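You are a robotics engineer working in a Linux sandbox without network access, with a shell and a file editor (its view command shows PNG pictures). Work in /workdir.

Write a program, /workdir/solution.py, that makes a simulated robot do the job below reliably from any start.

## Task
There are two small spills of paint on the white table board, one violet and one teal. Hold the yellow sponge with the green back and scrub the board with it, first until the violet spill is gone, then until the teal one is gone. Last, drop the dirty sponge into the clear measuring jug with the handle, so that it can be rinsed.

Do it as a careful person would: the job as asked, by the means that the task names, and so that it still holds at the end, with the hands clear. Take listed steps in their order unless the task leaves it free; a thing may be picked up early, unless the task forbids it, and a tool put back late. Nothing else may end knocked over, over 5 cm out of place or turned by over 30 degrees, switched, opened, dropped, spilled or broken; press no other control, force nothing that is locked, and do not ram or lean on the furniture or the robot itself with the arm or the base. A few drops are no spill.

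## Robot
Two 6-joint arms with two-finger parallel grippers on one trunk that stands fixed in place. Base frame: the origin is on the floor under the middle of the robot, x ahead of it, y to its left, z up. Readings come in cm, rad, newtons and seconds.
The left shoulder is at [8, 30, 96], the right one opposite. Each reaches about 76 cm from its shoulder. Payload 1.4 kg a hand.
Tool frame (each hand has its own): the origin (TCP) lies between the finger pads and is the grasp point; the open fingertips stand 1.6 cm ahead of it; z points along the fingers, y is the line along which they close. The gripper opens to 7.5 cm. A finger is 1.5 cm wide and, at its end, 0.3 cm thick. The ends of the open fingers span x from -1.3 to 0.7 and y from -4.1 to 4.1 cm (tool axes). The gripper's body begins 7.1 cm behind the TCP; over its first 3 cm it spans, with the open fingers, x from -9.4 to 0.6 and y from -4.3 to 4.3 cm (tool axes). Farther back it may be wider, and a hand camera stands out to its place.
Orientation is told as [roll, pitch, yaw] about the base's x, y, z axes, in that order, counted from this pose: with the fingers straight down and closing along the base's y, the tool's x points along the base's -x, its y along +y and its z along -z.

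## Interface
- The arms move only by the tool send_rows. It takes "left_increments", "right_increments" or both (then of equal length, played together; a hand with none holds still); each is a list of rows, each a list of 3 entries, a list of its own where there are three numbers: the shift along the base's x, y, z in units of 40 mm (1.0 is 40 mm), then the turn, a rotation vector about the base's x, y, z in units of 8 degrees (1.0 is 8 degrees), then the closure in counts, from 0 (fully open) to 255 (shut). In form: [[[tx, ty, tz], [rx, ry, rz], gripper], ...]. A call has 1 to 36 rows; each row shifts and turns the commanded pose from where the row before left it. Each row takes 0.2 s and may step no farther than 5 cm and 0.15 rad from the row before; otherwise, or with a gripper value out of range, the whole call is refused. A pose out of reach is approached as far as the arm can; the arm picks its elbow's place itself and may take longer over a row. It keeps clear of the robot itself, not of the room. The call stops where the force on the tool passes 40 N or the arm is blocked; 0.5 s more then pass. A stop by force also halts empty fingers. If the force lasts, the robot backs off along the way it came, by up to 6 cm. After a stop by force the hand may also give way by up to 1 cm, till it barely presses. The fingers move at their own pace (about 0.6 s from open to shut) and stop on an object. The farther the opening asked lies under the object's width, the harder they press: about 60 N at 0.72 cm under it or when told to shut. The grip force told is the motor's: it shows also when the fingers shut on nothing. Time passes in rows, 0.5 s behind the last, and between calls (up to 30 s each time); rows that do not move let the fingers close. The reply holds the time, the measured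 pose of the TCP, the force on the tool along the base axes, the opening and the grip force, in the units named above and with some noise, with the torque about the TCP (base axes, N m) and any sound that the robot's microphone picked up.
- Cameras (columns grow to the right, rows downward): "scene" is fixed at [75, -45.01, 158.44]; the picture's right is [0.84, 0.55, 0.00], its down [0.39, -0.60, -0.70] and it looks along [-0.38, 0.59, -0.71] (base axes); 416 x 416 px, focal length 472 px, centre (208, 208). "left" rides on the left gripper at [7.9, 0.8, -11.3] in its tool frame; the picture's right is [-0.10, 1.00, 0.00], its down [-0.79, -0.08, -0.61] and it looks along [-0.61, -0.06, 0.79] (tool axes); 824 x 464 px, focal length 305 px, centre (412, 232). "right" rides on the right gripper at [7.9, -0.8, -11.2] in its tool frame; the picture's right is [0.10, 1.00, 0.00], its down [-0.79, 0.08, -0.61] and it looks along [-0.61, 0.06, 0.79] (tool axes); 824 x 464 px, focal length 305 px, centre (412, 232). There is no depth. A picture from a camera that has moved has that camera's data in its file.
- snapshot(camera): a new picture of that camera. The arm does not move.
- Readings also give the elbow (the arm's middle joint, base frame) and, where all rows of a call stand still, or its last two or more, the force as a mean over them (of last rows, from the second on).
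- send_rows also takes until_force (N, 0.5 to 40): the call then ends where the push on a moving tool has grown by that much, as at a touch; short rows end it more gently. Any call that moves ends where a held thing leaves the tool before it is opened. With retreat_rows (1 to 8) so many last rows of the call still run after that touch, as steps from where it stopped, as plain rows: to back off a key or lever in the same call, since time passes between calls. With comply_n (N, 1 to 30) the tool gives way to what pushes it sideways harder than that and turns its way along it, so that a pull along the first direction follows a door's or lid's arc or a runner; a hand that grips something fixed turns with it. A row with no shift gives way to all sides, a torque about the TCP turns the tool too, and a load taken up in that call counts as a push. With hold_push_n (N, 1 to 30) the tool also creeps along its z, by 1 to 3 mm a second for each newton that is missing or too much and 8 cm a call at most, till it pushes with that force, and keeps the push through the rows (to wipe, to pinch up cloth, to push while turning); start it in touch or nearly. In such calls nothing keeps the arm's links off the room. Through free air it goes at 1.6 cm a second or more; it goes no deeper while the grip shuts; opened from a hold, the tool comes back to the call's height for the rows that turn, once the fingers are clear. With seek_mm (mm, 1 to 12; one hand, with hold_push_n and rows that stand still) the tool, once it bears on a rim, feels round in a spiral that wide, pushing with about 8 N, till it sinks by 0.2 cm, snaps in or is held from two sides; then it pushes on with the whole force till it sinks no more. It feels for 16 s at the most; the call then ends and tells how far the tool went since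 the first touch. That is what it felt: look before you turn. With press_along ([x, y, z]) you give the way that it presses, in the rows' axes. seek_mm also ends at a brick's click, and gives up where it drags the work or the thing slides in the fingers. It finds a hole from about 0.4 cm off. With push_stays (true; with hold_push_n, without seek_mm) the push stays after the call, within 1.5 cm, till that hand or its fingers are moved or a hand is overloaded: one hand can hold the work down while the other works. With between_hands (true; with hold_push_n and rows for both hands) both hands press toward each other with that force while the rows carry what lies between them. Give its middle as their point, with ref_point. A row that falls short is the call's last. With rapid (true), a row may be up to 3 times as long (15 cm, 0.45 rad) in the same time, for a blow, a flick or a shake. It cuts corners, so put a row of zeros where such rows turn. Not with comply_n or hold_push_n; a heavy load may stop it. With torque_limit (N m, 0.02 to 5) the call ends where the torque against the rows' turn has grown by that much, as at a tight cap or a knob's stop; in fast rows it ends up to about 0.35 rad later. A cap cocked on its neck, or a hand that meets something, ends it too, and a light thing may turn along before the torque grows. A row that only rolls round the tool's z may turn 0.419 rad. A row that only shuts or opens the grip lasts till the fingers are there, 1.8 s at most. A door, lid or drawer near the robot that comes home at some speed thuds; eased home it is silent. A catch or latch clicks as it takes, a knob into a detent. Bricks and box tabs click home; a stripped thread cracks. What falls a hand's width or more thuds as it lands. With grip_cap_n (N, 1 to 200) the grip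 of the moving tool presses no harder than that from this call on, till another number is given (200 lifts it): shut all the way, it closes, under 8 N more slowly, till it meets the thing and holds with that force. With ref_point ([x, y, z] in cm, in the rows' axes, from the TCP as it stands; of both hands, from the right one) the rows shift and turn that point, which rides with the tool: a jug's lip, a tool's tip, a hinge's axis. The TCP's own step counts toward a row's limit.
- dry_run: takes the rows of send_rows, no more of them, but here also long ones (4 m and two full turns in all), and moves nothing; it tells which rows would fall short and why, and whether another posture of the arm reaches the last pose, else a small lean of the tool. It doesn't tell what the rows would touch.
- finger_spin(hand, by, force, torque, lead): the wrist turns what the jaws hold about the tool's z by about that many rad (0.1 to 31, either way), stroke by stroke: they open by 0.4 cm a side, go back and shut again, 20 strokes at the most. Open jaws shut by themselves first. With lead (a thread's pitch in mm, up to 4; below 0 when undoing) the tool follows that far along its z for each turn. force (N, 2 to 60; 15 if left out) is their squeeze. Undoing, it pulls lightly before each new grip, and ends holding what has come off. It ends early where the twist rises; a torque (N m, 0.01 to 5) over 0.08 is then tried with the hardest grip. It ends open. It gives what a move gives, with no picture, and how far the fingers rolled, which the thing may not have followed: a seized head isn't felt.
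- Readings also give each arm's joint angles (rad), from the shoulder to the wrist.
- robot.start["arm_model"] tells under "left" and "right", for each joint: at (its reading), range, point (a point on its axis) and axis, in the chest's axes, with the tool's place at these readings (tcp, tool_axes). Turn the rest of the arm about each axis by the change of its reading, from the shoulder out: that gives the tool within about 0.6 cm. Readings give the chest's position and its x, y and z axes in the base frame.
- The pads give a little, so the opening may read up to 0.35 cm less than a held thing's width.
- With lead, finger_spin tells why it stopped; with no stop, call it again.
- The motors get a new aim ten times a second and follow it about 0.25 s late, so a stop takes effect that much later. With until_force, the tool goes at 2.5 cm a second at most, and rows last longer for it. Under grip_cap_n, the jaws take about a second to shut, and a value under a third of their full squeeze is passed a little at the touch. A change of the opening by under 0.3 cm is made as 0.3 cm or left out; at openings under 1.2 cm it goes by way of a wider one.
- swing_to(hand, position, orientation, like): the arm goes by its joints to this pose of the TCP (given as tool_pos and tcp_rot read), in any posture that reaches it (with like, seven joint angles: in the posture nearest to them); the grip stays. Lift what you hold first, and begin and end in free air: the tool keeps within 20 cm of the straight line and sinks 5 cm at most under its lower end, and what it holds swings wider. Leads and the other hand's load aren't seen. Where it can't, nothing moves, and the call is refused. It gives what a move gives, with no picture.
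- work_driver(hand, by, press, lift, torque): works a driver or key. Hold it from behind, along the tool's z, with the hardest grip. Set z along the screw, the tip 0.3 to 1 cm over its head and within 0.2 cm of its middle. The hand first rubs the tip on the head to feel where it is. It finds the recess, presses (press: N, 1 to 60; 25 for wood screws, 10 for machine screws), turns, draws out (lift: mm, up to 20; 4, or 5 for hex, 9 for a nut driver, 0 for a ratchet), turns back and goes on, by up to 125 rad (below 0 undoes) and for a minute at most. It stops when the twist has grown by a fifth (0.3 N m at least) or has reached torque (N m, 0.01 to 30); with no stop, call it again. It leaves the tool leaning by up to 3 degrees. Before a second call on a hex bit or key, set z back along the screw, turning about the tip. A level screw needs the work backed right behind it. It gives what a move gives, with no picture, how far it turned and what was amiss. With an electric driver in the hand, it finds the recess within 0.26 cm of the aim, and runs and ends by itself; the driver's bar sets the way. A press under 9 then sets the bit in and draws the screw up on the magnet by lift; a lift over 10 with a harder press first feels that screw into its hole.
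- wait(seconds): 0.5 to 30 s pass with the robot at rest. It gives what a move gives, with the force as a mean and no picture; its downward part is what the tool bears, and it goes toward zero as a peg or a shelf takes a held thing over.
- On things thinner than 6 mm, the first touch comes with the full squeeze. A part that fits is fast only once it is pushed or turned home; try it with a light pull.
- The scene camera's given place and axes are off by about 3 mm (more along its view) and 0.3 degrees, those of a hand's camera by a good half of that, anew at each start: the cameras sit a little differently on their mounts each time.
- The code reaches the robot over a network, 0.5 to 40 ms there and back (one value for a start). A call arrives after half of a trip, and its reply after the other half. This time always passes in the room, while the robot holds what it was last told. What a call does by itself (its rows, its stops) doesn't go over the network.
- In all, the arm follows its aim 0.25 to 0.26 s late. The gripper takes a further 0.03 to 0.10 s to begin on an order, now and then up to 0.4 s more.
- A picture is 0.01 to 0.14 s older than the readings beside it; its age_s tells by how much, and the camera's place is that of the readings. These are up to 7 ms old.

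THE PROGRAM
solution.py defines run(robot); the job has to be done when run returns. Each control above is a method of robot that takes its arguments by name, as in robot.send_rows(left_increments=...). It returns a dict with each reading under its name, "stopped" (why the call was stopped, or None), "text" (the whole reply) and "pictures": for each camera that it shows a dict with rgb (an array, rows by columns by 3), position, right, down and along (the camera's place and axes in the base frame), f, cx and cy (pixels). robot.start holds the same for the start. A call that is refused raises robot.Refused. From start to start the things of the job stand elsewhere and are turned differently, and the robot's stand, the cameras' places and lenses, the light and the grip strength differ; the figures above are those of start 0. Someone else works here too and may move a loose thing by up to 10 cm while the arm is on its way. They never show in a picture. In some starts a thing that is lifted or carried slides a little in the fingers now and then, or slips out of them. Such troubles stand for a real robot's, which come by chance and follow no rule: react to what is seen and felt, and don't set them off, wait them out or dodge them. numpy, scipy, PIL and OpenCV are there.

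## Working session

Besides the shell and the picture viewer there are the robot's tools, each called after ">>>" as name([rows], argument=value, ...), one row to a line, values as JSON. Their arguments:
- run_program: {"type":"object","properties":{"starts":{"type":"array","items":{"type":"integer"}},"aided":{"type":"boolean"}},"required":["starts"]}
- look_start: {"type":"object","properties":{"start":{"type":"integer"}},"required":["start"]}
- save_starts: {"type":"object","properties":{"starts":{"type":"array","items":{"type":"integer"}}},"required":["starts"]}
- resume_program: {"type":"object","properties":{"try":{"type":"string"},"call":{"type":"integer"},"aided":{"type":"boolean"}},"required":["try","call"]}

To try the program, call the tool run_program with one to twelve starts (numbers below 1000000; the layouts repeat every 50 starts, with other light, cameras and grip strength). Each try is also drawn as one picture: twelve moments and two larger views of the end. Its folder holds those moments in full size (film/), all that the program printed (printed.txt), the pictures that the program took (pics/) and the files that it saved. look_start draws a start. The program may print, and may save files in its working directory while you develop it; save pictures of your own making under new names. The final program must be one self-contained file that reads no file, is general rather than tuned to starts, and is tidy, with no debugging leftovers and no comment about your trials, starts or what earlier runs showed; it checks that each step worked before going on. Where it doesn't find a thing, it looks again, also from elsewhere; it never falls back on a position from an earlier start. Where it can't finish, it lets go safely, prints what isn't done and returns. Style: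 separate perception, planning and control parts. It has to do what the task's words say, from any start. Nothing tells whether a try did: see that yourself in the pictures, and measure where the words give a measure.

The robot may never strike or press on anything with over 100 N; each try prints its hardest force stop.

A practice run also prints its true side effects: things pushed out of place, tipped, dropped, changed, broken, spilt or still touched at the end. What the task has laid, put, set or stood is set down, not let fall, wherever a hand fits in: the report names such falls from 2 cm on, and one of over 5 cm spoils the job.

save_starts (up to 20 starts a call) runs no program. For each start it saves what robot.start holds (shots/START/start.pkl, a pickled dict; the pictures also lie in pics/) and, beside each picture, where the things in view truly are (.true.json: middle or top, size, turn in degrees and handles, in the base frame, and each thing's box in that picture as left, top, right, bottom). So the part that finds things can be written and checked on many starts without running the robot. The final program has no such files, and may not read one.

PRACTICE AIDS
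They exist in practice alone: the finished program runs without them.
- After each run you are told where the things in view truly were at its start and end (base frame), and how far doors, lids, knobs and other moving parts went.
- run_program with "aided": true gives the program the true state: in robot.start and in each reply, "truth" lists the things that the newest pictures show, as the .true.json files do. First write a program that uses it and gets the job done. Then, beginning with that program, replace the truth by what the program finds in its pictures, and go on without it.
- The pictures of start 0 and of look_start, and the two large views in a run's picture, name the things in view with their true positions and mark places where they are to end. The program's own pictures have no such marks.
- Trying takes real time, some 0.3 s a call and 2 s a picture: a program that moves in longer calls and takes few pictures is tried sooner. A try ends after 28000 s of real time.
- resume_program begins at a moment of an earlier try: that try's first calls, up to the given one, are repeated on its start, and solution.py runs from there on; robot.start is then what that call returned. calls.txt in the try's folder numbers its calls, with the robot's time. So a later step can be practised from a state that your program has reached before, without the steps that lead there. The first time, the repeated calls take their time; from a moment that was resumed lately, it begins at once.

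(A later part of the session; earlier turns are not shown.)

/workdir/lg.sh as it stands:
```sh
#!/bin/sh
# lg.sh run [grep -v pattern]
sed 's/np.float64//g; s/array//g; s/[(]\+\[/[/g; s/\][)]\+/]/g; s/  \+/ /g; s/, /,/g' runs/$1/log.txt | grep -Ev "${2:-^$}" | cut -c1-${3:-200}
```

```bash
cd /workdir && cat src/c_planning.py
```

```text
# ======================================================================================
# Planning
# ======================================================================================

BARRED = 1000.0         # the cost from which on a pose cannot be used
HOVER = 7.0             # how high above the board the hand and its load travel, at the least
CLUTTER_HEIGHT = 5.5    # how tall the other things near the work are taken to be
SCRUB_RADIUS, ROWS_PER_LAP = 4.5, 18
COMPASS = deg(np.arange(0, 360, 30))
BEAM_MIDDLE, BEAM_HALF = np.array([4.0, 0.0, 82.5]), np.array([12.0, 42.0, 2.5])    # it bears the arms
LIMB_RADIUS = 5.0
NEAR_BODY = 45.0        # the x up to which a hand can meet the robot's own body
PRESS = 1.5             # how far the soft arm is sent beyond what it presses on, at the most
LOOKOUTS = 4
PERCHES = ((30.0, 42.0, 106.0), (28.0, 34.0, 110.0), (38.0, 40.0, 108.0), (38.0, 24.0, 110.0),
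           (30.0, 16.0, 110.0))     # x, |y| and z of a hand that is high up and near the robot
PERCH_LIMIT = 50.0                  # the |y| beyond which a wall may stand
GRASP_TILTS = deg([24, 18, 30, 36, 11, 4, -3, -10])
DRAG_LENGTH, DRAG_OPENING = 9.0, 2.0
FINGERTIP = np.array([-0.6, 0.0, 1.6])
SQUEEZED_OUT = 0.6      # how far the pinch pushes the sponge along the fingers
FINGER_BALLS = np.array([[-0.3, 0.2, 0.9, 0.9], [-0.5, 0.5, -0.7, 1.1], [-0.6, 0.8, -2.4, 1.3],
                         [-0.7, 1.1, -4.3, 1.5], [-0.8, 1.3, -6.3, 1.8], [-2.6, 0.7, -2.4, 1.4],
                         [-4.2, 1.0, -4.9, 2.0], [-6.6, 1.0, -5.8, 1.7], [-8.5, 0.9, -6.9, 1.6]])
BODY_BALLS = np.array([[-1.2, y, -8.6, 2.3] for y in (-3.0, 0.0, 3.0)]
                      + [[-6.0, y, -8.8, 3.4] for y in (-2.0, 2.0)]
                      + [[-4.3, 0.0, -12.5, 4.0], [-4.3, 0.0, -17.0, 4.0], [-10.0, 0.0, -16.6, 4.0],
                         [1.5, 0.0, -13.5, 1.6], [4.8, 0.0, -13.0, 1.6], [8.4, 0.0, -12.2, 2.2]])


def pinch_opening(sponge):
    """The opening that squashes the sponge to about half its width, for a firm hold."""
    return 1.04 * sponge.half[1]


def hand_balls(held=None, opening=OPEN):
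    """Balls in tool axes that fill the hand, its camera and the sponge that it may hold."""
    finger = FINGER_BALLS + [0, (opening if held is None else pinch_opening(held)) / 2, 0, 0]
    balls = [BODY_BALLS, finger, finger * [1, -1, 1, 1]]
    if held is not None:
        middles = list(product(*(np.linspace(1 - half, half - 1, int(half) + 1) for half in held.half)))
        balls.append(balls_at(carry(held.frame, middles), 1.45))
    return np.vstack(balls)


@dataclass(frozen=True)
class Sighting:
    """The directions, in a hand camera's axes, in which known places were seen."""
    angles: np.ndarray
    places: np.ndarray
    directions: np.ndarray


class Kinematics:
    """An arm's joints, with the offsets that make their readings agree with the world."""

    def __init__(self, start, side):
        model = start["arm_model"][side]
        chest = pose(np.transpose(start["chest axes"]), start["chest position"])
        self.joints = [k for k, axis in enumerate(model["axis"]) if any(axis)]
        self.rest, self.limits, points, axes = (np.array(model[key], float)[self.joints]
                                                for key in ("at", "range", "point", "axis"))
        self.points, self.axes = carry(chest, points), unit(axes) @ chest[:3, :3].T
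        self.tool = chest @ pose(np.transpose(model["tool_axes"]), model["tcp"])
        self.camera = np.linalg.inv(self.tool) @ camera_pose(start["pictures"][side])
        self.base, shoulder, elbow, forearm_end, side_joint, roll_joint = self.points
        wrist = roll_joint + self.axes[5] * ((side_joint - roll_joint) @ self.axes[5])
        self.wrist = carry(np.linalg.inv(self.tool), wrist)
        self.shoulder = complex(np.hypot(*(shoulder - self.base)[:2]), (shoulder - self.base)[2])
        self.lengths = np.linalg.norm(np.diff([shoulder, elbow, forearm_end, wrist], axis=0), axis=1)
        self.signs = np.sign(self.axes[range(6), [2, 1, 1, 1, 0, 2]])
        self.zeros = self.rest - self.signs * self.posture(self.tool)
        self.limits[2, 0] = self.zeros[2] + 0.2         # the elbow is kept from straightening
        self.offsets, self.shift, self.sightings = np.zeros(6), np.zeros(3), []

    def posture(self, tool):
        """Azimuth, shoulder, elbow bend and the three wrist angles for a pose of the tool.

        The bend is negative where the pose is out of reach.
        """
        upper, fore, link = self.lengths
        wrist = carry(tool, self.wrist) - self.base
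        azimuth = np.arctan2(wrist[1], wrist[0])
        hand = hand_axes(0.0, 0.0) @ tool[:3, :3].T @ turn(UP * azimuth)
        pitch, side, roll = (np.arctan2(hand[2, 0], hand[2, 2]), -np.arcsin(np.clip(hand[2, 1], -1, 1)),
                             np.arctan2(hand[0, 1], hand[1, 1]))
        reach = complex(np.hypot(*wrist[:2]), wrist[2]) + 1j * link * np.exp(-1j * pitch) - self.shoulder
        cosine = (abs(reach) ** 2 - upper ** 2 - fore ** 2) / (2 * upper * fore)
        bend = np.arccos(max(cosine, -1.0)) if cosine < 1 else 1 - cosine
        shoulder = -np.angle(reach) - np.angle(upper + fore * np.exp(1j * bend))
        return np.array([azimuth, shoulder, bend, pitch - shoulder - bend, side, roll])

    def solve(self, tool):
        """The joint readings at which the tool truly has this pose."""
        unshifted = pose(tool[:3, :3], tool[:3, 3] - self.shift)
        return self.zeros + self.signs * self.posture(unshifted) - self.offsets

    def margin(self, angles):
        """The least angle that a joint has left; negative when out of range."""
        return min(np.min(angles - self.limits[:, 0]), np.min(self.limits[:, 1] - angles),
                   angles[2] + self.offsets[2] - self.limits[2, 0])

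    def links(self, angles):
        frames = [np.eye(4)]
        for point, axis, angle in zip(self.points, self.axes, angles - self.rest):
            spin = turn(axis * angle)
            frames.append(frames[-1] @ pose(spin, point - spin @ point))
        return frames[1:]

    def read_pose(self, angles):
        """The tool's pose as the robot itself reckons it."""
        return self.links(angles)[-1] @ self.tool

    def true_pose(self, angles):
        return moved(self.read_pose(angles + self.offsets), self.shift)

    def balls(self, angles, held=None):
        """Balls that fill the whole arm."""
        joints = [carry(link, point) + self.shift
                  for link, point in zip(self.links(angles + self.offsets), self.points)]
        middles = np.vstack([np.linspace(a, b, 7) for a, b in zip(joints[1:3], joints[2:4])])
        return np.vstack([balls_at(middles, LIMB_RADIUS),
                          carry_balls(self.true_pose(angles), hand_balls(held))])

    def room_from_body(self, tool, balls):
        """The hand's room from the beam and the upper arm, both truly and as the robot reckons it."""
        angles, rooms = self.solve(tool), []
        for links in (self.links(angles), self.links(angles + self.offsets)):
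            hand = carry_balls(links[-1] @ self.tool, balls)
            shoulder, elbow = carry(links[1], self.points[1]), carry(links[2], self.points[2])
            limb = np.vstack([self.base, self.base - 4 * UP, np.linspace(shoulder, elbow, 7)])
            beyond = np.maximum(np.abs(hand[:, :3] - BEAM_MIDDLE) - BEAM_HALF, 0)
            rooms += [np.min(np.linalg.norm(beyond, axis=1) - hand[:, 3]) - 1.5,
                      room_between(hand, balls_at(limb, LIMB_RADIUS))]
        return min(rooms)

    def calibrate(self, sightings):
        """Fit the joint offsets and a small shift of the base to all that was sighted so far."""
        self.sightings += sightings
        spread = np.repeat([deg(3.5), 0.7], [6, 3])

        def misfit(values):
            self.offsets, self.shift = values[:6], values[6:]
            errors = [values / spread]
            for sighting in self.sightings:
                camera = self.true_pose(sighting.angles) @ self.camera
                local = carry(np.linalg.inv(camera), sighting.places)
                noise = deg(0.3) + 0.15 / np.linalg.norm(local, axis=1, keepdims=True)
                errors.append(((unit(local) - sighting.directions) / noise).ravel())
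            return np.concatenate(errors)

        misfit(least_squares(misfit, np.zeros(9), loss="soft_l1", f_scale=2.0, x_scale=spread).x)


@dataclass(frozen=True)
class Plan:
    cost: float
    tool: np.ndarray
    sponge: Sponge = None       # for a grasp: the sponge, with x along the hand's heading
    radii: np.ndarray = None    # for scrubbing: the room to move, round the COMPASS
    shift: np.ndarray = None    # for dragging: the way to go


def cheapest(plans):
    return min(plans, key=lambda plan: plan.cost)


def tightness(value, ample):
    return BARRED * (1 - value / ample) if value < 0 else max(0.0, 1 - value / ample) ** 2


def backed_off(tool, distance):
    return moved(tool, -distance * tool[:3, 2])


def grasp_pose(sponge, tilt, lean=0.0):
    depth = 0.8 if sponge.half[2] < 2 else 1.8
    return sponge.frame @ pose(hand_axes(0.0, tilt, lean), UP * (sponge.half[2] - depth))


def held_in(tool, sponge, forward=SQUEEZED_OUT):
    """The sponge in tool axes once the pads have centred it, squared it and pushed it forward."""
    inside = np.linalg.inv(tool) @ sponge.frame
    along, across = unit(inside[:3, 0] * [1, 0, 1]), np.array([0.0, 1.0, 0.0])
    axes = np.column_stack([along, across, np.cross(along, across)])
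    return replace(sponge, frame=pose(axes, inside[:3, 3] * [1, 0, 1] + [0, 0, forward]))


def holding_over(held, place, yaw, height=0.0):
    """The tool's pose that holds the sponge level at this height above a place."""
    return pose(turn(UP * yaw), on_board(place, held.half[2] + height)) @ np.linalg.inv(held.frame)


def spiral(plan):
    """Poses that rub on the spot first, then sweep ever wider and come back in."""
    laps = np.linspace(0, 9, 9 * ROWS_PER_LAP + 1)
    angles = 2 * np.pi * laps
    room = np.interp(angles, COMPASS, plan.radii, period=2 * np.pi)
    radii = SCRUB_RADIUS * np.interp(laps, [0, 0.5, 2, 5, 7.5, 8.7, 9], [0, 0.45, 0.55, 1, 1, 0.5, 0])
    return [moved(plan.tool, shift) for shift in np.minimum(radii, room)[:, None] * heading(angles)]


class Planner:
    """Chooses poses for one arm that it can reach and that keep clear of the robot and the things."""

    def __init__(self, kinematics, other_arm, scene_eye, jug, clutter):
        self.kinematics, self.other_arm, self.scene_eye = kinematics, other_arm, scene_eye
        self.jug, self.clutter = jug, clutter

    def bearing(self, place):
        towards = place[:2] - self.kinematics.base[:2]
        return np.arctan2(towards[1], towards[0])

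    def room_from_clutter(self, balls):
        low = balls[balls[:, 2] - balls[:, 3] < BOARD_Z + CLUTTER_HEIGHT]
        return np.min(cdist(low[:, :2], self.clutter) - low[:, 3:], initial=np.inf)

    def is_cramped(self, grasp):
        return grasp.cost >= BARRED or self.room_from_clutter(carry_balls(grasp.tool, hand_balls())) < 0

    def risk(self, tool, balls, gap=0.5, pressing=False):
        """The cost of a pose by how near it comes to the joints' limits, the robot and the things."""
        cost = tightness(self.kinematics.margin(self.kinematics.solve(tool)), 0.3)
        if tool[0, 3] < NEAR_BODY:
            aims = [tool] + [moved(tool, -UP * (PRESS + 1))] * pressing
            cost += 2 * tightness(min(self.kinematics.room_from_body(aim, balls) for aim in aims), 2.5)
        balls = carry_balls(tool, balls)
        body = balls[:len(BODY_BALLS)]
        cost += tightness(room_between(balls, self.other_arm) - 2.0, 3.0)
        cost += 3 * np.clip(1 - self.room_from_clutter(balls) / 1.5, 0, 3) ** 2
        cost += tightness(np.min(body[:, 2] - body[:, 3]) - BOARD_Z - 2.0, 2.0)
        if self.jug is not None:
            cost += 2 * tightness(room_between(balls, balls_at(self.jug.surface, gap)), 3.0)
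        return cost

    def route(self, start, goal, held, over_jug):
        """Waypoints to the goal: straight if that is safe, else higher and nearer to the robot."""
        balls, low, high = hand_balls(held), BOARD_Z + HOVER - 1, RIM_Z + 3

        def lifted(tool, floor, pull=0.0):
            lowest = np.min(carry(tool, balls[:, :3])[:, 2] - balls[:, 3])
            return moved(tool, UP * max(floor - lowest, 0.0) - pull * heading(self.bearing(tool[:3, 3])))

        def cost(waypoints):
            legs = [interpolate(*ends, 3.0, 0.2) for ends in zip([start] + waypoints, waypoints)]
            return sum(0.1 + self.risk(tool, balls, 1.5) for leg in legs for tool in leg)

        routes = []
        for floor, pull in product([high] if over_jug else [low, RIM_Z - 3, high], (0.0, 5.0, 12.0, -8.0)):
            first, last = lifted(start, floor, pull), lifted(goal, floor, pull)
            routes += [[first, last, goal], [first, lifted(goal, low), goal]]
            if not over_jug:
                routes.append([lifted(start, low), last, goal])
        return min(routes, key=cost)

    def blind_spots(self, tool, held, points):
        """Two masks: the points that the hand camera misses, and those hidden from the scene camera."""
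        camera = tool @ self.kinematics.camera
        local = carry(np.linalg.inv(camera), points)
        arm = self.kinematics.balls(self.kinematics.solve(tool), held) + [0, 0, 0, 0.5]
        missed = (np.any(np.abs(local[:, :2]) > local[:, 2:] * [1.25, 0.7], axis=1)
                  | sight_blocked(camera[:3, 3], unit(points - camera[:3, 3]), arm))
        hidden = sight_blocked(self.scene_eye, unit(points - self.scene_eye), arm + [0, 0, 0, 1.5])
        return np.array([missed, hidden])

    def lookouts(self, points):
        """Poses out of the way for looking over the points. Each shows what those before it do not."""
        outward, balls, options = np.sign(self.kinematics.base[1]), hand_balls(), []
        for (x, y, z), yaw, tilt in product(PERCHES, deg([-20, 0, 20, 40, 60]), deg([0, 15, 30, 45])):
            tool = pose(hand_axes(-outward * yaw, tilt), (x, outward * y, z))
            if np.max(outward * carry(tool, balls[:, :3])[:, 1] + balls[:, 3]) <= PERCH_LIMIT:
                cost = self.risk(tool, balls) + (PERCH_LIMIT - y + x) / 20
                options.append((Plan(cost, tool), self.blind_spots(tool, None, points)))
        weights, poses = np.ones((2, len(points))), []
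        for _ in range(LOOKOUTS):
            weights *= np.array([[3.0], [8.0]]) / weights.sum(1, keepdims=True)
            best, blind = min(options, key=lambda option: option[0].cost + np.sum(weights * option[1]))
            poses.append(best.tool)
            options = [option for option in options if not is_near(option[0].tool, best.tool, 5, deg(25))]
            weights[~blind] *= 0.1
        return poses

    def calibration_poses(self, sponge):
        """Poses from which the hand camera sees the sponge closely, from different sides."""
        def facing(yaw, tilt, lean, back):
            axes = hand_axes(self.bearing(sponge.centre) + yaw, tilt, lean)
            return pose(axes, sponge.centre + axes @ [1.5, 0.0, -back])

        poses, balls = [], hand_balls()
        for yaw, tilt, lean in deg([[0, 25, 0], [45, 25, 0], [0, 12, 20], [0, 42, 0], [0, 12, -20],
                                    [-45, 25, 0], [0, 0, 0]]):
            options = (facing(yaw, tilt + change, lean, back)
                       for change, back in product(deg([0, -12, 12, -24, 24, -36]), (13, 17, 21, 26)))
            poses += islice((tool for tool in options if self.risk(tool, balls, 3.0) < BARRED), 1)
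        return poses

    def grasp(self, sponge, use, tried):
        """The best grasp across the sponge, unlike those tried before; use(held) rates the hold."""
        balls, best = hand_balls(), Plan(np.inf, None)

        def option(side, tilt, lean):
            tool = grasp_pose(side, tilt, lean)
            cost = sum(self.risk(backed_off(tool, back), balls) for back in (0, 5, 10))
            cost += 4 * sum(is_near(tool, other, 2.0, deg(10)) for other in tried)
            return Plan(cost + 4 * abs(tilt - deg(23)) + (lean / deg(6)) ** 2, tool, side)

        sides = [sponge.turned(angle) for angle in deg([0, 90, 180, 270])]
        for tilt, side in product(GRASP_TILTS, [side for side in sides if 2 * side.half[1] < OPEN]):
            plan = cheapest(option(side, tilt, lean) for lean in deg([0, -5, 5, -10, 10]))
            if plan.cost < min(best.cost, BARRED):
                plan = replace(plan, cost=plan.cost + use(held_in(grasp_pose(side, tilt), side)))
            best = cheapest([best, plan])
        return best

    def drag(self, sponge, goal):
        """The fingertips' pose on top of the sponge, and the shift that draws it into the open."""
        beam = BEAM_MIDDLE + np.linspace(BEAM_HALF * [1, -1, 1], BEAM_HALF, 30)
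        obstacles = np.vstack([self.jug.surface[:, :2], self.clutter, beam[:, :2]])

        def worth(shift):
            places = (sponge.centre + np.outer([0.3, 0.6, 1.0], shift))[:, :2]
            room = np.minimum(cdist(places, obstacles).min(1), 9.0)
            return room.sum() - 0.5 * np.linalg.norm(places[-1] - goal)

        shift = max(DRAG_LENGTH * heading(deg(np.arange(0, 360, 15))), key=worth)
        plans, balls = [], hand_balls(opening=DRAG_OPENING)
        # Pressed on its trailing half, the sponge slides; pressed farther ahead, it may roll over.
        for ahead, swing, tilt in product((-0.35, 0.0, 0.35), deg(np.arange(-90, 91, 15)),
                                          deg(np.arange(-10, 51, 10))):
            touch = sponge.centre + UP * sponge.half[2] + ahead * sponge.half[:2].min() * unit(shift)
            axes = hand_axes(self.bearing(touch) + swing, tilt)
            tool = pose(axes, touch - axes @ FINGERTIP)
            cost = sum(self.risk(moved(tool, way), balls, pressing=True)
                       for way in (0, shift / 2, shift, UP * 6))
            cost += 12 * (ahead + 0.35) + abs(swing) + 2 * abs(tilt - deg(25))
            plans.append(Plan(cost, tool, shift=shift))
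        return cheapest(plans)

    def free_run(self, tool, balls, way):
        """How far the scrubbing hand may go that way."""
        return next((length for length in np.arange(SCRUB_RADIUS, 0, -0.75)
                     if self.risk(moved(tool, length * way), balls, 1.8, True) < BARRED), 0.0)

    def scrub(self, held, place):
        """The pose on or just beside the place that leaves the sponge the most room to circle."""
        surface, balls, best = self.jug.surface[:, :2], hand_balls(held), Plan(BARRED, None)
        ways_out = (unit(place - surface[np.linalg.norm(surface - place, axis=1).argmin()]),
                    -heading(self.bearing(place))[:2])
        shifts = [np.zeros(2)] + [distance * way for distance in (1.2, 2.4, 4.0) for way in ways_out]
        for shift, swing in product(shifts, deg([0, 20, -20, 40, -40, 65, -65, 90, -90])):
            cost = shift @ shift + abs(swing)
            tool = holding_over(held, place + shift, self.bearing(place) + swing)
            if cost < best.cost:
                cost += self.risk(tool, balls, 1.2, True) + self.risk(moved(tool, UP * 4), balls, 1.2)
            if cost < best.cost:
                radii = np.array([self.free_run(tool, balls, way) for way in heading(COMPASS)])
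                cost += np.mean((SCRUB_RADIUS - radii) ** 2)
                best = cheapest([best, Plan(cost, tool, radii=radii)])
        return best

    def inspection(self, held, site, places):
        """A pose over one of the places from which the hand and scene cameras see the site."""
        plans, balls, points = [], hand_balls(held), on_board(round_grid(site, 8.0, 2.0))
        for place, swing in product(places, deg([0, 25, -25, 50, -50, 75, -75, 100, -100])):
            tool = holding_over(held, place, self.bearing(place) + swing, HOVER + 2)
            missed, hidden = self.blind_spots(tool, held, points).mean(1)
            distance = np.linalg.norm(points - carry(tool, self.kinematics.camera[:3, 3]), axis=1).mean()
            plans.append(Plan(self.risk(tool, balls, 2.0) + 8 * missed + 3 * hidden + distance / 10
                              + 0.3 * abs(swing), tool))
        return cheapest(plans)

    def drop(self, held):
        """The pose that holds the sponge steeply, with its lower end in the jug's mouth."""
        plans, balls = [], hand_balls()
        for swing, tilt, dip in product(deg([0, 12, -12, 24, -24, 36, -36]), deg(np.arange(50, 95, 8)),
                                        (2.0, 0.8, -0.5)):
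            axes = hand_axes(self.bearing(self.jug.axis) + swing, tilt)
            corners = held.corners @ axes.T
            lower_end = corners[np.argsort(corners[:, 2])[:4]]
            aim = 0.6 * corners.mean(0) + 0.4 * lower_end.mean(0)
            tool = pose(axes, [*(self.jug.axis - aim[:2]), RIM_Z - dip - corners[:, 2].min()])
            footprint = np.linalg.norm((corners - corners.mean(0))[:, :2], axis=1).max()
            plans.append(Plan(self.risk(tool, balls, 1.0) + self.risk(moved(tool, UP * 5), balls)
                              + 3 * footprint - 0.5 * dip + abs(swing) - 13, tool))
        return cheapest(plans)
```

```bash
cd /workdir && sed -n 1,330p src/d_control.py
```

```text
# ======================================================================================
# Control
# ======================================================================================

ROW_SHIFT, ROW_TURN, MOST_ROWS = 4.0, deg(8), 36
STILL = (np.zeros(3), np.zeros(3))
MOST_RUBS, MOST_SLIPS, MOST_DRAGS, MOST_ROUNDS, MOST_STEPS_DOWN = 8, 6, 4, 16, 30
LEAST_GRIP = 2.5        # finger force, in N, under which the hand is empty


class Rig:
    """The robot with its latest readings, its two arms and its scene camera."""

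    def __init__(self, robot):
        self.robot, self.readings = robot, robot.start
        self.arms = [Arm(self, side) for side in ("right", "left")]
        self.scene_pose = camera_pose(robot.start["pictures"]["scene"])
        # The scene camera is aimed over the middle of the work, at the height of the robot's chest.
        along, eye = self.scene_pose[:3, 2:].T
        self.site = (eye + along * (robot.start["chest position"][2] - eye[2]) / along[2])[:2]

    def picture(self, camera):
        return self.robot.snapshot(camera=camera)["pictures"][camera]

    def view(self, picture, frame, viewer=None):
        """A view in which the arms are masked, with room for error except on the one that looks."""
        balls = [arm.balls + [0, 0, 0, 0.2 if arm is viewer else 1.5] for arm in self.arms]
        return View(picture, frame, np.vstack(balls), self.site)

    def look(self):
        return self.view(self.picture("scene"), self.scene_pose)


class Arm:
    """Moves one arm. Its joints are soft, so every move starts from where it measurably is."""

    def __init__(self, rig, side):
        self.rig, self.side = rig, side
        self.kinematics = Kinematics(rig.readings, side)
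        self.opening = OPEN
        self.held = None            # the sponge in tool axes
        self.calibrated = False
        self.tried_grasps = []

    @property
    def angles(self):
        return np.array(self.rig.readings[f"{self.side}_joint angles"])[self.kinematics.joints]

    @property
    def pose(self):
        return self.kinematics.true_pose(self.angles)

    @property
    def balls(self):
        return self.kinematics.balls(self.angles, self.held)

    @property
    def other(self):
        return next(arm for arm in self.rig.arms if arm is not self)

    @property
    def feels_sponge(self):
        return self.held is not None and self.rig.readings[f"{self.side}_finger_force"] >= LEAST_GRIP

    @property
    def fell_short(self):
        return "out of reach" in self.rig.readings["text"]

    def press_at(self, tool):
        """How far the arm has to give way for a push of some 8 N. It is stiffer when it is folded."""
        return np.clip(np.linalg.norm((tool[:3, 3] - self.kinematics.base)[:2]) / 30, 0.7, PRESS)

    def view_of(self, picture):
        return self.rig.view(picture, self.pose @ self.kinematics.camera, self)

    def look(self):
        return self.view_of(self.rig.picture(self.side))

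    def send(self, steps):
        closure = round(255 * (1 - self.opening / OPEN))
        rows = [[(shift / ROW_SHIFT).tolist(), (spin / ROW_TURN).tolist(), closure]
                for shift, spin in steps]
        for first in range(0, len(rows), MOST_ROWS):
            reply = self.rig.robot.send_rows(**{f"{self.side}_increments": rows[first:first + MOST_ROWS]})
            self.rig.readings = reply
            if reply["stopped"]:
                kind = Slip if "left the tool" in reply["stopped"] else Setback
                raise kind(f"the {self.side} arm {reply['stopped']}")
            if self.fell_short:
                break

    def trace(self, waypoints, pace):
        """Make the same moves as lead from the first waypoint on, at most pace cm to a row."""
        poses = [self.kinematics.read_pose(self.kinematics.solve(waypoint)) for waypoint in waypoints]
        path = poses[:1]
        for goal in poses[1:]:
            if goal is poses[-1] or not is_near(path[-1], goal, 0.01, 0.001):
                path += interpolate(path[-1], goal, pace, 0.12)
        self.send([step_between(*pair) for pair in zip(path, path[1:])] + [STILL])

    def follow(self, waypoints, pace=3.0):
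        self.trace([self.pose] + waypoints, pace)

    def reach(self, goal, pace=1.0, tolerance=0.25):
        """Go straight to the goal and make up for what friction leaves of the way."""
        for _ in range(4):
            if is_near(self.pose, goal, tolerance, tolerance * deg(5)):
                break
            self.follow([goal], pace)

    def confirm(self, goal, tolerance):
        if not is_near(self.pose, goal, tolerance, tolerance * deg(6)):
            raise Shortfall(f"the {self.side} arm does not get to its pose")

    def pinch(self, held):
        self.held, self.opening = held, pinch_opening(held)
        for _ in range(4):
            with suppress(Slip):
                self.send([STILL] * 4)
                break
        self.steady_grip()

    def steady_grip(self):
        """Ask for the opening that the fingers have, since a correction is taken for a slip."""
        if self.feels_sponge:
            opening = self.rig.readings[f"{self.side}_opening"]
            self.opening = min(opening + 0.08, pinch_opening(self.held) + 0.5)

    def release(self):
        self.held = None
        if self.opening < OPEN:
            self.opening = OPEN
            self.send([STILL] * 5)

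    def keeps_push(self, move, *arguments):
        """Make a move that presses on the sponge, and tell whether the push is still on.

        The sponge can give so much that the robot stops as for a slip, and that takes the push off.
        """
        try:
            move(*arguments)
            return True
        except Slip:
            if not self.feels_sponge:
                raise
            return False
        finally:
            self.steady_grip()

    def touch_down(self, tool, press):
        """Lower the hand to about this pose, until the arm has given way by press cm."""
        self.reach(moved(tool, UP * 4), tolerance=0.5)
        self.confirm(moved(tool, UP * 4), 2.5)
        self.follow([moved(tool, UP * 1.5)], 0.8)
        given = 0.0
        for _ in range(MOST_STEPS_DOWN):
            height = self.pose[2, 3]
            if height < tool[2, 3] - 2.5:
                break
            step = np.clip(press - given + 0.15, 0.25, 0.5)
            kept = self.keeps_push(self.send, [(-step * UP, np.zeros(3))])
            if self.fell_short:
                break
            given = max(given + step - (height - self.pose[2, 3]), 0.0) if kept else 0.0
            if given >= press:
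                return
        raise Setback("the hand does not come to bear on the board")

    def wipe(self, path):
        """Go along the path with the push that was built up; after a stop, from where the hand is."""
        start, *path = path
        while path:
            lap = path[:ROWS_PER_LAP]
            kept = self.keeps_push(self.trace, [start] + lap, 2.5)
            if kept and not self.fell_short:
                start, path = lap[-1], path[len(lap):]
            else:
                reached = np.argmin([np.linalg.norm((tool - self.pose)[:2, 3]) for tool in lap])
                lost = 0.0 if kept else self.press_at(start)
                start = moved(self.pose, UP * (lap[0][2, 3] + lost - self.pose[2, 3]))
                path = path[reached + 1:]


@dataclass
class Chore:
    """The work on one spill."""
    spill: Spill
    lookout: tuple = (None, None)   # the arm and the pose from which the place is inspected
    before: list = None             # the views from there before any scrubbing
    rubbed: tuple = ()              # the places that were scrubbed so far
    remains: list = None            # what was left at the last inspection
    clean: bool = False


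class Job:
    """The steps of the job, what is known of the table, and how far the work has got."""

    def __init__(self, robot):
        self.rig = Rig(robot)
        self.sponge = self.jug = None
        self.sponge_home = None     # where the sponge was found first
        self.clutter = np.zeros((0, 2))
        self.drags = 0
        self.chores = {}            # by colour
        self.dirty = list(COLOURS)  # the colours whose turn is not over
        self.rinsing = False        # the sponge lies in the jug

    @property
    def spills(self):
        return [chore.spill for chore in self.chores.values()]

    # ---- Moving about ----

    def planner(self, arm):
        return Planner(arm.kinematics, arm.other.balls, self.rig.scene_pose[:3, 3], self.jug,
                       self.clutter)

    def travel(self, arm, goal, over_jug=False):
        for distance, angle in ((1.5, deg(6)), (4.0, deg(15))):
            if not is_near(arm.pose, goal, distance, angle):
                arm.follow(self.planner(arm).route(arm.pose, goal, arm.held, over_jug))
        arm.confirm(goal, 4.0)

    def rise(self, arm, height):
        arm.follow([moved(arm.pose, UP * height)], 1.5)

    def get_clear(self, arm):
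        """Lift a hand that is down at the board or the jug."""
        tcp = arm.pose[:3, 3]
        at_jug = self.jug is not None and np.linalg.norm(tcp[:2] - self.jug.axis) < JUG_RIM_RADIUS
        if tcp[2] < (RIM_Z if at_jug else BOARD_Z) + HOVER:
            self.rise(arm, HOVER + 1)

    def lookouts(self):
        """Poses for both arms that show the known things above all, and the board round them."""
        places = [spill.centre for spill in self.spills]
        places += [] if self.sponge is None else [self.sponge.centre[:2]]
        points = [on_board(round_grid(self.rig.site, 30.0, 10.0))]
        points += [on_board(round_grid(place, 6.0, 3.0)) for place in places]
        points += [] if self.jug is None else [self.jug.surface[::10]]
        return list(zip(*(self.planner(arm).lookouts(np.vstack(points)) for arm in self.rig.arms)))

    def park(self, lookout):
        for arm, tool in zip(self.rig.arms, lookout):
            with suppress(Shortfall):
                self.travel(arm, tool)

    # ---- Looking ----

    def sightings(self, arm, view):
        """The bearings of the sponge and the puddles in a hand view, for calibration."""
        known, seen = [], []
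        sponge = self.sponge and track_sponge(view, self.sponge)
        if sponge:
            known, seen = list(self.sponge.corners), list(sponge.corners)
        for colour, chore in self.chores.items():
            again = chore.before is None and chore.spill.whole and find_spill(view, colour)
            if again and again.whole and np.linalg.norm(again.centre - chore.spill.centre) < 12:
                known.append(on_board(chore.spill.centre))
                seen.append(on_board(again.centre))
        if not known:
            return []
        return [Sighting(arm.angles, np.array(known), unit(carry(np.linalg.inv(view.frame), seen)))]

    def glance(self):
        """Note the things before anything moves. Better views replace these notes later."""
        scene = self.rig.look()
        self.note_things(scene)
        self.jug = find_jug([scene])
        for chore in self.chores.values():
            chore.spill = replace(chore.spill, whole=False)

    def note_spill(self, view, colour):
        """Note a spill that is new, or of which only a part was seen so far."""
        chore = self.chores.get(colour)
        if chore is None or not (chore.spill.whole or chore.before):
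            spill = find_spill(view, colour)
            if spill and chore is None:
                self.chores[colour] = Chore(spill)
            elif spill and spill.whole:
                chore.spill = spill

    def note_things(self, view):
        self.sponge = self.sponge or find_sponge(view)
        for colour in self.dirty:
            self.note_spill(view, colour)

    def sponge_in_jug(self, views):
        self.jug = find_jug(views) or self.jug
        return is_sponge_in_jug(views, self.jug)

    def follow_jug(self, arm, scene):
        """Look for the jug past the working arm, note it if it was moved, and tell if it was seen."""
        seen = find_jug([scene, arm.other.look()], self.jug.axis)
        if seen and np.linalg.norm(seen.axis - self.jug.axis) > 1.2:
            self.jug = seen
        return seen is not None

    def survey(self):
        """Find all things, with the arms out of the way; look from elsewhere for what is missing."""
        lookouts, self.sponge = self.lookouts(), None
        for lookout in lookouts:
            self.park(lookout)
            scene = self.rig.look()
            pictures = {arm: self.rig.picture(arm.side) for arm in self.rig.arms}
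            views = [arm.view_of(pictures[arm]) for arm in pictures]
            if not self.dirty and self.sponge_in_jug([scene] + views):
                self.rinsing = True
                return
            self.note_things(scene)
            for arm, view in zip(pictures, views):
                arm.kinematics.calibrate(self.sightings(arm, view))
            views = [arm.view_of(pictures[arm]) for arm in pictures]
            for view in views:
                self.note_things(view)
            jug = find_jug([scene] + views)
            self.jug = jug or self.jug
            found = {"sponge": self.sponge, "jug": jug}
            found.update({f"{colour} spill": self.chores.get(colour) for colour in self.dirty})
            missing = [name for name, thing in found.items() if thing is None]
            if not missing:
                if self.sponge_home is None:
                    self.sponge_home = self.sponge.centre[:2]
                self.clutter = find_clutter([scene] + views, self.sponge, self.spills)
                self.park(lookouts[0])
                return
        raise Setback("cannot find the " + " and the ".join(missing))

    def calibrate(self, arm):
        """Look at the sponge from several sides, and make sure that it lay still meanwhile."""
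```

```bash
cd /workdir && sed -n 331,800p src/d_control.py; cat dev_tail.py
```

```text
        sponge, sightings = self.sponge, []
        for tool in self.planner(arm).calibration_poses(sponge):
            with suppress(Shortfall):
                self.travel(arm, tool)
                sightings += self.sightings(arm, arm.look())
        self.survey()
        if np.linalg.norm(self.sponge.corners[:, None] - sponge.corners, axis=2).min(1).max() > 0.8:
            raise Setback("the sponge was moved")
        if len(sightings) < 3:
            raise Setback("the hand camera does not get a good look at the sponge")
        arm.kinematics.calibrate(sightings)
        arm.calibrated = True

    # ---- Holding the sponge ----

    def choose(self, planning):
        """The arm whose plan is the cheapest, calibrated if the plan can be used, and that plan."""
        while True:
            plans = {arm: planning(arm, self.sponge) for arm in self.rig.arms}
            arm = min(plans, key=lambda each: plans[each].cost + 2 * (not each.calibrated))
            if arm.calibrated or plans[arm].cost >= BARRED:
                return arm, plans[arm]
            self.calibrate(arm)

    def plan_grasp(self, arm, sponge):
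        """The grasp that serves the remaining steps best, the earlier ones above all."""
        planner, costs = self.planner(arm), {}

        def use(held):
            key = np.ptp(held.corners, axis=0).round(1).tobytes()
            if key not in costs:
                steps = [planner.scrub(held, self.chores[colour].spill.centre) for colour in self.dirty]
                steps.append(planner.drop(held))
                costs[key] = sum(min(step.cost, BARRED / 2 / 3 ** k) for k, step in enumerate(steps))
            return costs[key]

        return planner.grasp(sponge, use, arm.tried_grasps)

    def drag_clear(self):
        """Draw the sponge out of a cramped place with the fingertips, towards the spills' middle."""
        self.drags += 1
        goal = np.mean([spill.centre for spill in self.spills], axis=0)
        arm, plan = self.choose(lambda each, sponge: self.planner(each).drag(sponge, goal))
        if plan.cost >= BARRED:
            raise Setback("no hand can touch the sponge")
        arm.opening = DRAG_OPENING
        self.travel(arm, moved(plan.tool, UP * HOVER))
        arm.touch_down(plan.tool, arm.press_at(plan.tool))
        arm.follow([moved(arm.pose, plan.shift)], 0.8)
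        self.rise(arm, HOVER)
        arm.release()

    def pick_up(self, arm, plan):
        if plan.cost >= BARRED:
            raise Setback("no hand can get at the sponge")
        arm.tried_grasps.append(plan.tool)
        sponge = self.close_in(arm, plan)
        arm.pinch(held_in(arm.pose, sponge))

    def close_in(self, arm, plan):
        """Bring the open fingers round the sponge, steering by the hand camera."""
        grip, sponge = np.linalg.inv(plan.sponge.frame) @ plan.tool, plan.sponge
        self.travel(arm, backed_off(plan.tool, 10))
        self.follow_jug(arm, self.rig.look())
        if self.planner(arm).risk(plan.tool, hand_balls(), -1.0) >= BARRED:
            raise Setback("the jug was moved into the hand's way")
        for back, tolerance in ((10, 9.0), (6.5, 1.0), (4, 0.3), (1.8, 0.45), (0, 0.7)):
            for _ in range(4):
                arm.reach(backed_off(sponge.frame @ grip, back), tolerance=0.5 if back > 5 else 0.2)
                sponge = track_sponge(arm.look(), sponge, 0.7)
                if sponge is None or not is_near(sponge.frame, plan.sponge.frame, 3.5, deg(18)):
                    raise Setback("the sponge is not where it was")
                if abs((np.linalg.inv(arm.pose) @ sponge.frame @ grip)[1, 3]) < tolerance:
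                    break
            else:
                raise Setback("the fingers do not line up with the sponge")
        return sponge

    def check_hold(self, arm):
        """Make sure that the sponge is well in the hand, and follow it where it has slid a little."""
        view = arm.look()
        seen = arm.feels_sponge and track_sponge(view, arm.held.carried(arm.pose), 0.65)
        if not seen:
            raise Setback("the sponge is not properly in the hand")
        held = held_in(arm.pose, seen, forward=-0.55)       # its pinched waist makes it look farther
        if not is_near(held.frame, arm.held.frame, 0.7, deg(10)):
            arm.held = held
        if held.centre[2] - held.half[2] > 0.8 or abs(held.centre[0]) > 2.5:
            raise Setback("the sponge has slid too far in the fingers")
        return view

    def put_down(self, arm):
        """Set the sponge on a free place of the board, from where it can be taken up well."""
        planner, balls = self.planner(arm), hand_balls(arm.held)
        cleaned = [chore.spill.centre for chore in self.chores.values() if chore.clean]
        plans = []
        for place, swing in product([self.sponge_home] + cleaned, deg([0, 45, -45, 90, -90])):
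            tool = holding_over(arm.held, place, planner.bearing(place) + swing)
            cost = planner.risk(tool, balls, 1.5) + abs(swing)
            if cost < BARRED:
                grasps = [self.plan_grasp(each, arm.held.carried(tool)) for each in self.rig.arms]
                cost += min(cheapest(grasps).cost, BARRED) / 2
            plans.append(Plan(cost, tool))
        tool = cheapest(plans).tool
        self.travel(arm, moved(tool, UP * HOVER))
        arm.touch_down(tool, 0.6)

    def let_go(self):
        """Leave both hands open and clear of the board, with the sponge set down."""
        for arm in self.rig.arms:
            if arm.feels_sponge:
                with suppress(Setback, self.rig.robot.Refused):
                    self.put_down(arm)
            with suppress(Setback, self.rig.robot.Refused):
                arm.release()
                self.get_clear(arm)

    # ---- Scrubbing ----

    def inspect(self, arm, chore):
        """Views of the spill's place by the hand and the scene camera, always from the same pose."""
        site = chore.spill.centre
        if chore.lookout[0] is not arm:
            ends = [self.sponge_home, self.jug.axis, arm.kinematics.base[:2]]
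            ends += [spill.centre for spill in self.spills]
            places = [site + distance * unit(end - site) for end in ends for distance in (12, 16, 20)
                      if distance < np.linalg.norm(end - site) + 3]
            plan = self.planner(arm).inspection(arm.held, site, places)
            if plan.cost >= BARRED:
                raise Setback("this hold gives no look at the paint")
            chore.lookout = (arm, plan.tool)
        self.travel(arm, chore.lookout[1])
        arm.reach(chore.lookout[1], tolerance=0.5)
        views = [self.check_hold(arm), self.rig.look()]
        self.follow_jug(arm, views[1])
        return views

    def plan_rub(self, arm, place):
        plan = self.planner(arm).scrub(arm.held, place)
        if plan.cost >= BARRED:
            raise Setback("this hold does not reach the paint")
        return plan

    def rub(self, arm, place):
        self.travel(arm, moved(self.plan_rub(arm, place).tool, UP * HOVER))
        self.check_hold(arm)
        self.follow_jug(arm, self.rig.look())
        plan = self.plan_rub(arm, place)
        arm.touch_down(plan.tool, arm.press_at(plan.tool))
        arm.wipe(spiral(plan))
        self.rise(arm, HOVER + PRESS)

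    def scrub(self, arm, colour):
        """Scrub the spill, then whatever is left of it, until the board is clean there."""
        chore = self.chores[colour]
        if chore.before is None:
            before = self.inspect(arm, chore)
            for view in reversed(before):
                self.note_spill(view, colour)
            chore.before = before
        while not chore.clean and len(chore.rubbed) < MOST_RUBS:
            place = (chore.remains or [chore.spill])[0].centre
            if chore.remains and self.planner(arm).scrub(arm.held, place).cost >= BARRED:
                place = chore.spill.centre
            self.rub(arm, place)
            chore.rubbed += (place,)
            after = self.inspect(arm, chore)
            marks, in_sight = find_remains(chore.before, after, chore.spill, colour, self.jug)
            # A speck that stays as it is under the sponge is an old stain of the board.
            chore.remains = [mark for mark in marks if mark.radius > 0.6 or all(
                np.linalg.norm(mark.centre - earlier) > 1.0 for earlier in chore.rubbed[1:])]
            chore.clean = not chore.remains and in_sight > 0.8
            if not chore.clean and len(chore.rubbed) % 3 == 0:
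                raise Setback("this hold does not get the paint off")
        self.dirty.remove(colour)

    # ---- Dropping the sponge ----

    def drop(self, arm):
        """Hold the sponge into the jug's mouth, wherever the jug stands by then, and let go."""
        for _ in range(6):
            held, jug, plan = arm.held, self.jug, self.planner(arm).drop(arm.held)
            if plan.cost >= BARRED:
                raise Setback("this hold does not reach the jug")
            high = backed_off(moved(plan.tool, UP * 10), 4)
            self.travel(arm, high, over_jug=True)
            for tool in (high, moved(plan.tool, UP * 4), plan.tool):
                arm.reach(tool, tolerance=1.5 if tool is high else 0.35)
                if tool is not plan.tool:
                    self.check_hold(arm)
                if not self.follow_jug(arm, self.rig.look()):
                    raise Setback("the jug is not where it was")
                if arm.held is not held or self.jug is not jug:
                    break
            else:
                arm.confirm(plan.tool, 1.2)
                arm.release()
                arm.follow([moved(plan.tool, UP * 4), high], 1.5)
                return
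        raise Setback("the sponge and the jug do not line up")

    # ---- The whole job ----

    def use_sponge(self, arm):
        """Scrub and drop. After a slip the work goes on if the hold is still seen to be good."""
        for _ in range(MOST_SLIPS):
            with suppress(Slip):
                self.get_clear(arm)
                self.check_hold(arm)
                while self.dirty:
                    self.scrub(arm, self.dirty[0])
                self.drop(arm)
                return
        raise Setback("the sponge keeps slipping")

    def advance(self):
        self.survey()
        if self.rinsing:
            return
        arm, plan = self.choose(self.plan_grasp)
        if self.planner(arm).is_cramped(plan) and self.drags < MOST_DRAGS:
            self.drag_clear()
        else:
            self.pick_up(arm, plan)
            self.use_sponge(arm)

    def do(self):
        self.glance()
        for arm in self.rig.arms:
            with suppress(Setback):
                self.rise(arm, 14.0)
        for _ in range(MOST_ROUNDS):
            try:
                self.advance()
            except (Setback, self.rig.robot.Refused) as trouble:
                print(f"Setback: {trouble}")
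                self.let_go()
            if self.rinsing:
                return
        with suppress(Setback, self.rig.robot.Refused):
            self.park(self.lookouts()[0])


def run(robot):
    job = Job(robot)
    job.do()
    undone = [f"the {colour} spill is not seen to be gone" for colour in COLOURS
              if colour not in job.chores or not job.chores[colour].clean]
    undone += ["the sponge is not seen in the jug"] * (not job.rinsing)
    if undone:
        print("Not done: " + "; ".join(undone) + ".")
    else:
        print("Both spills are gone and the sponge is in the jug.")


# ---------------- DEV ----------------
import pickle as _pk, time as _tm, traceback as _tb
np.set_printoptions(precision=2, suppress=True, linewidth=170)
_L = []; _D = {'views': [], 'held': [], 'paint': []}; _S = {'truth': {}, 'n': 0, 'job': None}
def _log(*a):
    _L.append('%5.1f %3d ' % (_S['job'].rig.readings['t'] if _S['job'] else 0, _S['n']) + ' '.join(str(x) for x in a))
    open('log.txt', 'w').write('\n'.join(_L) + '\n')
class _Robot:
    def __init__(s, r): s.r = r; s.start = r.start; s.Refused = r.Refused; s._t(r.start)
    def _t(s, rep):
        _S['last'] = [t['name'] for t in rep.get('truth', [])]
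        for t in rep.get('truth', []): _S['truth'][t['name']] = t
        return rep
    def send_rows(s, **k):
        _S['n'] += 1; rep = s.r.send_rows(**k)
        if rep['stopped']: _log('STOP', rep['stopped'][:90])
        if 'out of reach' in rep['text']: _log('SHORT', len(list(k.values())[0]), [l for l in rep['text'].split('\n') if 'out of reach' in l][0][45:170])
        return rep
    def snapshot(s, **k):
        _S['n'] += 1; rep = s._t(s.r.snapshot(**k)); _S['k'] = _S.get('k', -1) + 1; rep['pictures'][k['camera']]['n'] = '%d_%s' % (_S['k'], k['camera']); return rep
def _true(n):
    t = _S['truth'].get(n)
    if t is None: return np.full(3, np.nan)
    if n == 'sponge': return np.array(t['centre'])
    return np.r_[np.array(t['centre'][:2]) - 1.45 * heading(deg(t['yaw']))[:2], t['yaw']]
def _wrap(owner, name, after):
    f = owner[name] if isinstance(owner, dict) else getattr(owner, name)
    def g(*a, **k):
        try: r = f(*a, **k)
        except Setback as e:
            if not getattr(e, 'seen', 0): e.seen = 1; _log('SETBACK in', name, e)
            raise
        try: after(r, *a, **k)
        except Exception: _log('logerr', name, _tb.format_exc()[-300:])
        return r
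    if isinstance(owner, dict): owner[name] = g
    else: setattr(owner, name, g)
def _ypt(T): return np.degrees(Rotation.from_matrix(T[:3, :3] @ np.diag([-1., 1, -1])).as_euler('xyz')[::-1] * [1, -1, 1]).round(0)
def _vi(r, v, p, f, b, site): v.n = p.get('n'); _D['views'].append((v.n, f, b))
_wrap(View, '__init__', _vi)
_wrap(Job, 'park', lambda r, j, l: _log('park', [(t[:3, 3], _ypt(t)[:2]) for t in l]))
_wrap(Job, '__init__', lambda r, j, rb: _S.update(job=j))
_wrap(Job, 'survey', lambda r, j: _log('survey rinsing', j.rinsing, 'sponge', j.sponge and (j.sponge.centre, j.sponge.lie[2]), 'true', _true('sponge'), {c: (s.spill.centre, s.spill.whole) for c, s in j.chores.items()}))
def _fj(r, views, near=None):
    pl = square_grid(r.axis if r else _true('measuring jug')[:2], 2.5, .1).reshape(-1, 2) if r or 'measuring jug' in _S['truth'] else None
    sc = [] if pl is None else [jug_scores(v, pl) for v in views]
    _log('jug', r and (r.axis, np.degrees(r.handles).round().astype(int)[[0, -1]], len(r.handles)), 'true', _true('measuring jug'), [(v.n, round(float(s.max()), 2), pl[s.argmax()].round(1)) for v, s in zip(views, sc)])
_wrap(globals(), 'find_jug', _fj)
_wrap(globals(), 'is_sponge_in_jug', lambda r, vs, j: _log('injug', r, [(v.n, [round(float(np.linalg.norm(np.cross(v.rays(p.middle), on_board(j.axis, 4.5) - v.eye))), 1) for p in [SpongePatch(v, m) for m in blobs(v.sponge_coloured, 25)] if np.linalg.norm(np.cross(v.rays(p.middle), on_board(j.axis, 4.5) - v.eye)) < 9]) for v in vs], 'true', _true('sponge')))
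_wrap(Kinematics, 'calibrate', lambda r, k, s: (_log('calib', k.base[1].round(), [len(x.places) for x in s], np.degrees(k.offsets).round(1), k.shift), _D.update({'sight%d' % k.base[1].round(): [(x.angles, x.places, x.directions) for x in k.sightings]})))
_wrap(Job, 'choose', lambda r, j, s: _log('choose', r[0].side, round(r[1].cost, 1), r[1].tool[:3, 3], _ypt(r[1].tool), 'shift', r[1].shift, 'clutter', round(j.planner(r[0]).room_from_clutter(carry_balls(r[1].tool, hand_balls())), 1)))
_wrap(Job, 'close_in', lambda r, j, a, p: _log('closed in', 'err in tool', (np.linalg.inv(a.pose) @ r.frame @ np.linalg.inv(p.sponge.frame) @ p.tool)[:3, 3], 'seen-plan', r.centre - p.sponge.centre, 'seen-true', r.centre - _true('sponge')))
def _ch(r, j, a):
    _log('hold', a.rig.readings[a.side + '_opening'], a.rig.readings[a.side + '_finger_force'], 'held', a.held.centre, 'seen', _S['tr'][0], _S['tr'][1], 'est-true', a.held.carried(a.pose).centre - _true('sponge'), 'tcp', a.pose[:3, 3], _ypt(a.pose))
    _D['held'].append((a.side, a.angles, a.held.centre, _true('sponge')))
_wrap(Job, 'check_hold', _ch)
def _tr(r, v, e, *a):
    if r is None: _log('track none', v.n); _D.setdefault('track', []).append((v.n, e.frame, e.lie, None)); return
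    T = np.linalg.inv(v.frame @ np.linalg.inv(_S['job'].rig.arms['left' in v.n].kinematics.camera)) @ r.frame
    _D.setdefault('track', []).append((v.n, e.frame, e.lie, r.frame))
    _S['tr'] = (T[:3, 3], 'pitch %.0f ag %.2f %s' % (np.degrees(np.arctan2(T[2, 0], -T[0, 0])), max(p.agreement(r) for p in sponge_patches(v)), v.n))
_wrap(globals(), 'track_sponge', _tr)
_wrap(Arm, 'touch_down', lambda r, a, t, p: _log('down', a.pose[:3, 3] - t[:3, 3], 'F', a.rig.readings[a.side + '_force'], _ypt(t)))
_wrap(globals(), 'spiral', lambda r, p: _log('spiral', p.radii, round(p.cost, 1)))
def _wr(r, b, a, s, c, j): _log('remains', c, [(m.centre, round(m.radius, 2)) for m in r[0]][:5], 'insight %.2f' % r[1], [v.n for v in b + a]); _D['paint'].append((c, s.centre, s.radius, [(v.n, v.frame, v.balls) for v in b + a], (j.axis, j.handles)))
_wrap(globals(), 'find_remains', _wr)
_wrap(Arm, 'release', lambda r, a: a.pose[2, 3] < 100 and _log('release', a.side, a.pose[:3, 3], _ypt(a.pose)))
for _n in ('advance', 'rub', 'drop', 'pick_up', 'calibrate', 'drag_clear'): _wrap(Job, _n, lambda *a: None)
_run = run
def run(robot):
    try: _run(_Robot(robot))
    except Exception: _log(_tb.format_exc()); raise
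    finally: _pk.dump(_D, open('dev.pkl', 'wb'))
```

```bash
cd /workdir && diff perc.py <(cat src/*.py) && echo same; diff solution.py <(cat src/*.py dev_tail.py); for r in 27 77 127 177 227 277; do echo "=== $r"; ./lg.sh 027_start$r | grep -E 'choose|spiral' | cut -c1-200; done; cat chk.py; ls runs | tail -30
```

```text
same
1685,1706d1684
< 
< MOST_ROUNDS = 1
< _V = {}
< def _pa(self, tool):
<     r = np.linalg.norm((tool[:3, 3] - self.kinematics.base)[:2]); return _V['p']
< Arm.press_at = _pa
< def _scrub(j, arm, colour):
<     k = (int(abs(j.rig.scene_pose[0, 3]) * 100) + (colour == 'teal')) % 3; _V['p'] = (0.5, 0.85, 1.2)[k]
<     c = j.chores[colour]; c.before = j.inspect(arm, c); _log('VARIANT', colour, _V['p'])
<     j.rub(arm, c.spill.centre); find_remains(c.before, j.inspect(arm, c), c.spill, colour, j.jug); c.clean = True; j.dirty.remove(colour)
< Job.scrub = _scrub
< _t0 = Arm.trace
< def _t1(a, w, pace):
<     _t0(a, w, pace)
<     if pace == 2.5: _log('lap', (a.pose - w[-1])[:3, 3], _ypt(a.pose) - _ypt(w[-1]), a.rig.readings[a.side + '_force'])
< Arm.trace = _t1
< def _stop(j, arm): raise KeyboardInterrupt
< Job.drop = _stop
< _run3 = run
< def run(robot):
<     try: _run3(robot)
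<     except KeyboardInterrupt: pass
=== 27
 42.4 26 choose right 1.5 [ 24.58 -39.12 78.4 ] [-28. 4. 0.] shift None clutter 5.5
 76.5 60 spiral [4.5 3. 3.75 4.5 4.5 4.5 4.5 4.5 4.5 4.5 4.5 4.5 ] 1.4
136.3 91 spiral [4.5 4.5 4.5 4.5 4.5 3.75 4.5 4.5 4.5 4.5 4.5 4.5 ] 0.0
=== 77
 42.0 26 choose right 0.8 [ 24.13 -38.07 78.4 ] [-29. -3. 0.] shift None clutter 9.9
 72.5 58 spiral [4.5 3. 3. 4.5 4.5 4.5 4.5 4.5 4.5 4.5 4.5 4.5] 1.5
130.0 88 spiral [4.5 4.5 4.5 4.5 4.5 4.5 4.5 4.5 4.5 4.5 4.5 4.5] 0.0
=== 127
 44.8 27 choose right 1.3 [ 24.34 -39.39 78.4 ] [-27. 4. -0.] shift None clutter 6.0
 75.0 58 spiral [4.5 3. 3.75 4.5 4.5 4.5 4.5 4.5 4.5 4.5 4.5 4.5 ] 1.4
133.4 90 spiral [4.5 4.5 4.5 4.5 4.5 4.5 4.5 4.5 4.5 4.5 4.5 4.5] 0.0
=== 177
 43.5 26 choose right 0.6 [ 24. -39.18 78.4 ] [-27. -3. 0.] shift None clutter 6.0
 74.6 59 spiral [4.5 3.75 3.75 4.5 4.5 4.5 4.5 4.5 4.5 4.5 4.5 4.5 ] 1.2
133.5 91 spiral [4.5 4.5 4.5 4.5 4.5 4.5 4.5 4.5 4.5 4.5 4.5 4.5] 0.0
=== 227
 43.7 26 choose right 0.8 [ 23.44 -39.44 78.4 ] [-29. -3. 0.] shift None clutter 5.8
 77.8 62 spiral [4.5 3.75 3.75 4.5 4.5 4.5 4.5 4.5 4.5 4.5 4.5 4.5 ] 1.2
133.9 90 spiral [4.5 4.5 4.5 4.5 4.5 4.5 4.5 4.5 4.5 4.5 4.5 4.5] 0.0
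=== 277
 41.9 26 choose right 0.9 [ 24.59 -38.04 78.4 ] [-27. -3. 0.] shift None clutter 5.7
 71.8 57 spiral [4.5 3. 3. 4.5 4.5 4.5 4.5 4.5 4.5 4.5 4.5 4.5] 1.5
131.1 89 spiral [4.5 4.5 4.5 4.5 4.5 4.5 4.5 4.5 4.5 4.5 4.5 4.5] 0.0
# chk.py run... : first and last scene picture, and amplified darkening in the scene, right and left pictures
import sys
from devlib import *
rows=[]
for run in sys.argv[1:]:
    f=picfiles(run); L=lambda p: cv2.imread(p+'.png')
    sc=[p for p in f if p.endswith('scene')]; a,b=L(sc[1]),L(sc[-1]); 
    fa,fb=[np.log(cv2.GaussianBlur(x.astype(np.float32)+4,(0,0),0.8)) for x in(a,b)]
    d=fb-fa; d-=np.median(d.reshape(-1,3),0)
    row=np.hstack([a,b,np.clip(170+d*600,0,255).astype(np.uint8)]); cv2.putText(row,run[4:],(5,20),0,0.7,(0,0,255),2); rows.append(row)
if len(rows)%2: rows.append(rows[0]*0)
im=np.vstack([np.hstack(rows[i:i+2]) for i in range(0,len(rows),2)])
cv2.imwrite('tmp/m.png',cv2.resize(im,None,fx=.75,fy=.75,interpolation=cv2.INTER_AREA))
019_start518
019_start519
020_start20
020_start21
020_start22
020_start23
020_start24
020_start25
020_start26
020_start27
020_start28
020_start29
020_start30
020_start31
022_start27
023_start22
023_start25
024_start0
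024_start27
025_start127
025_start177
025_start25
025_start27
026_start27
027_start127
027_start177
027_start227
027_start27
027_start277
027_start77
```

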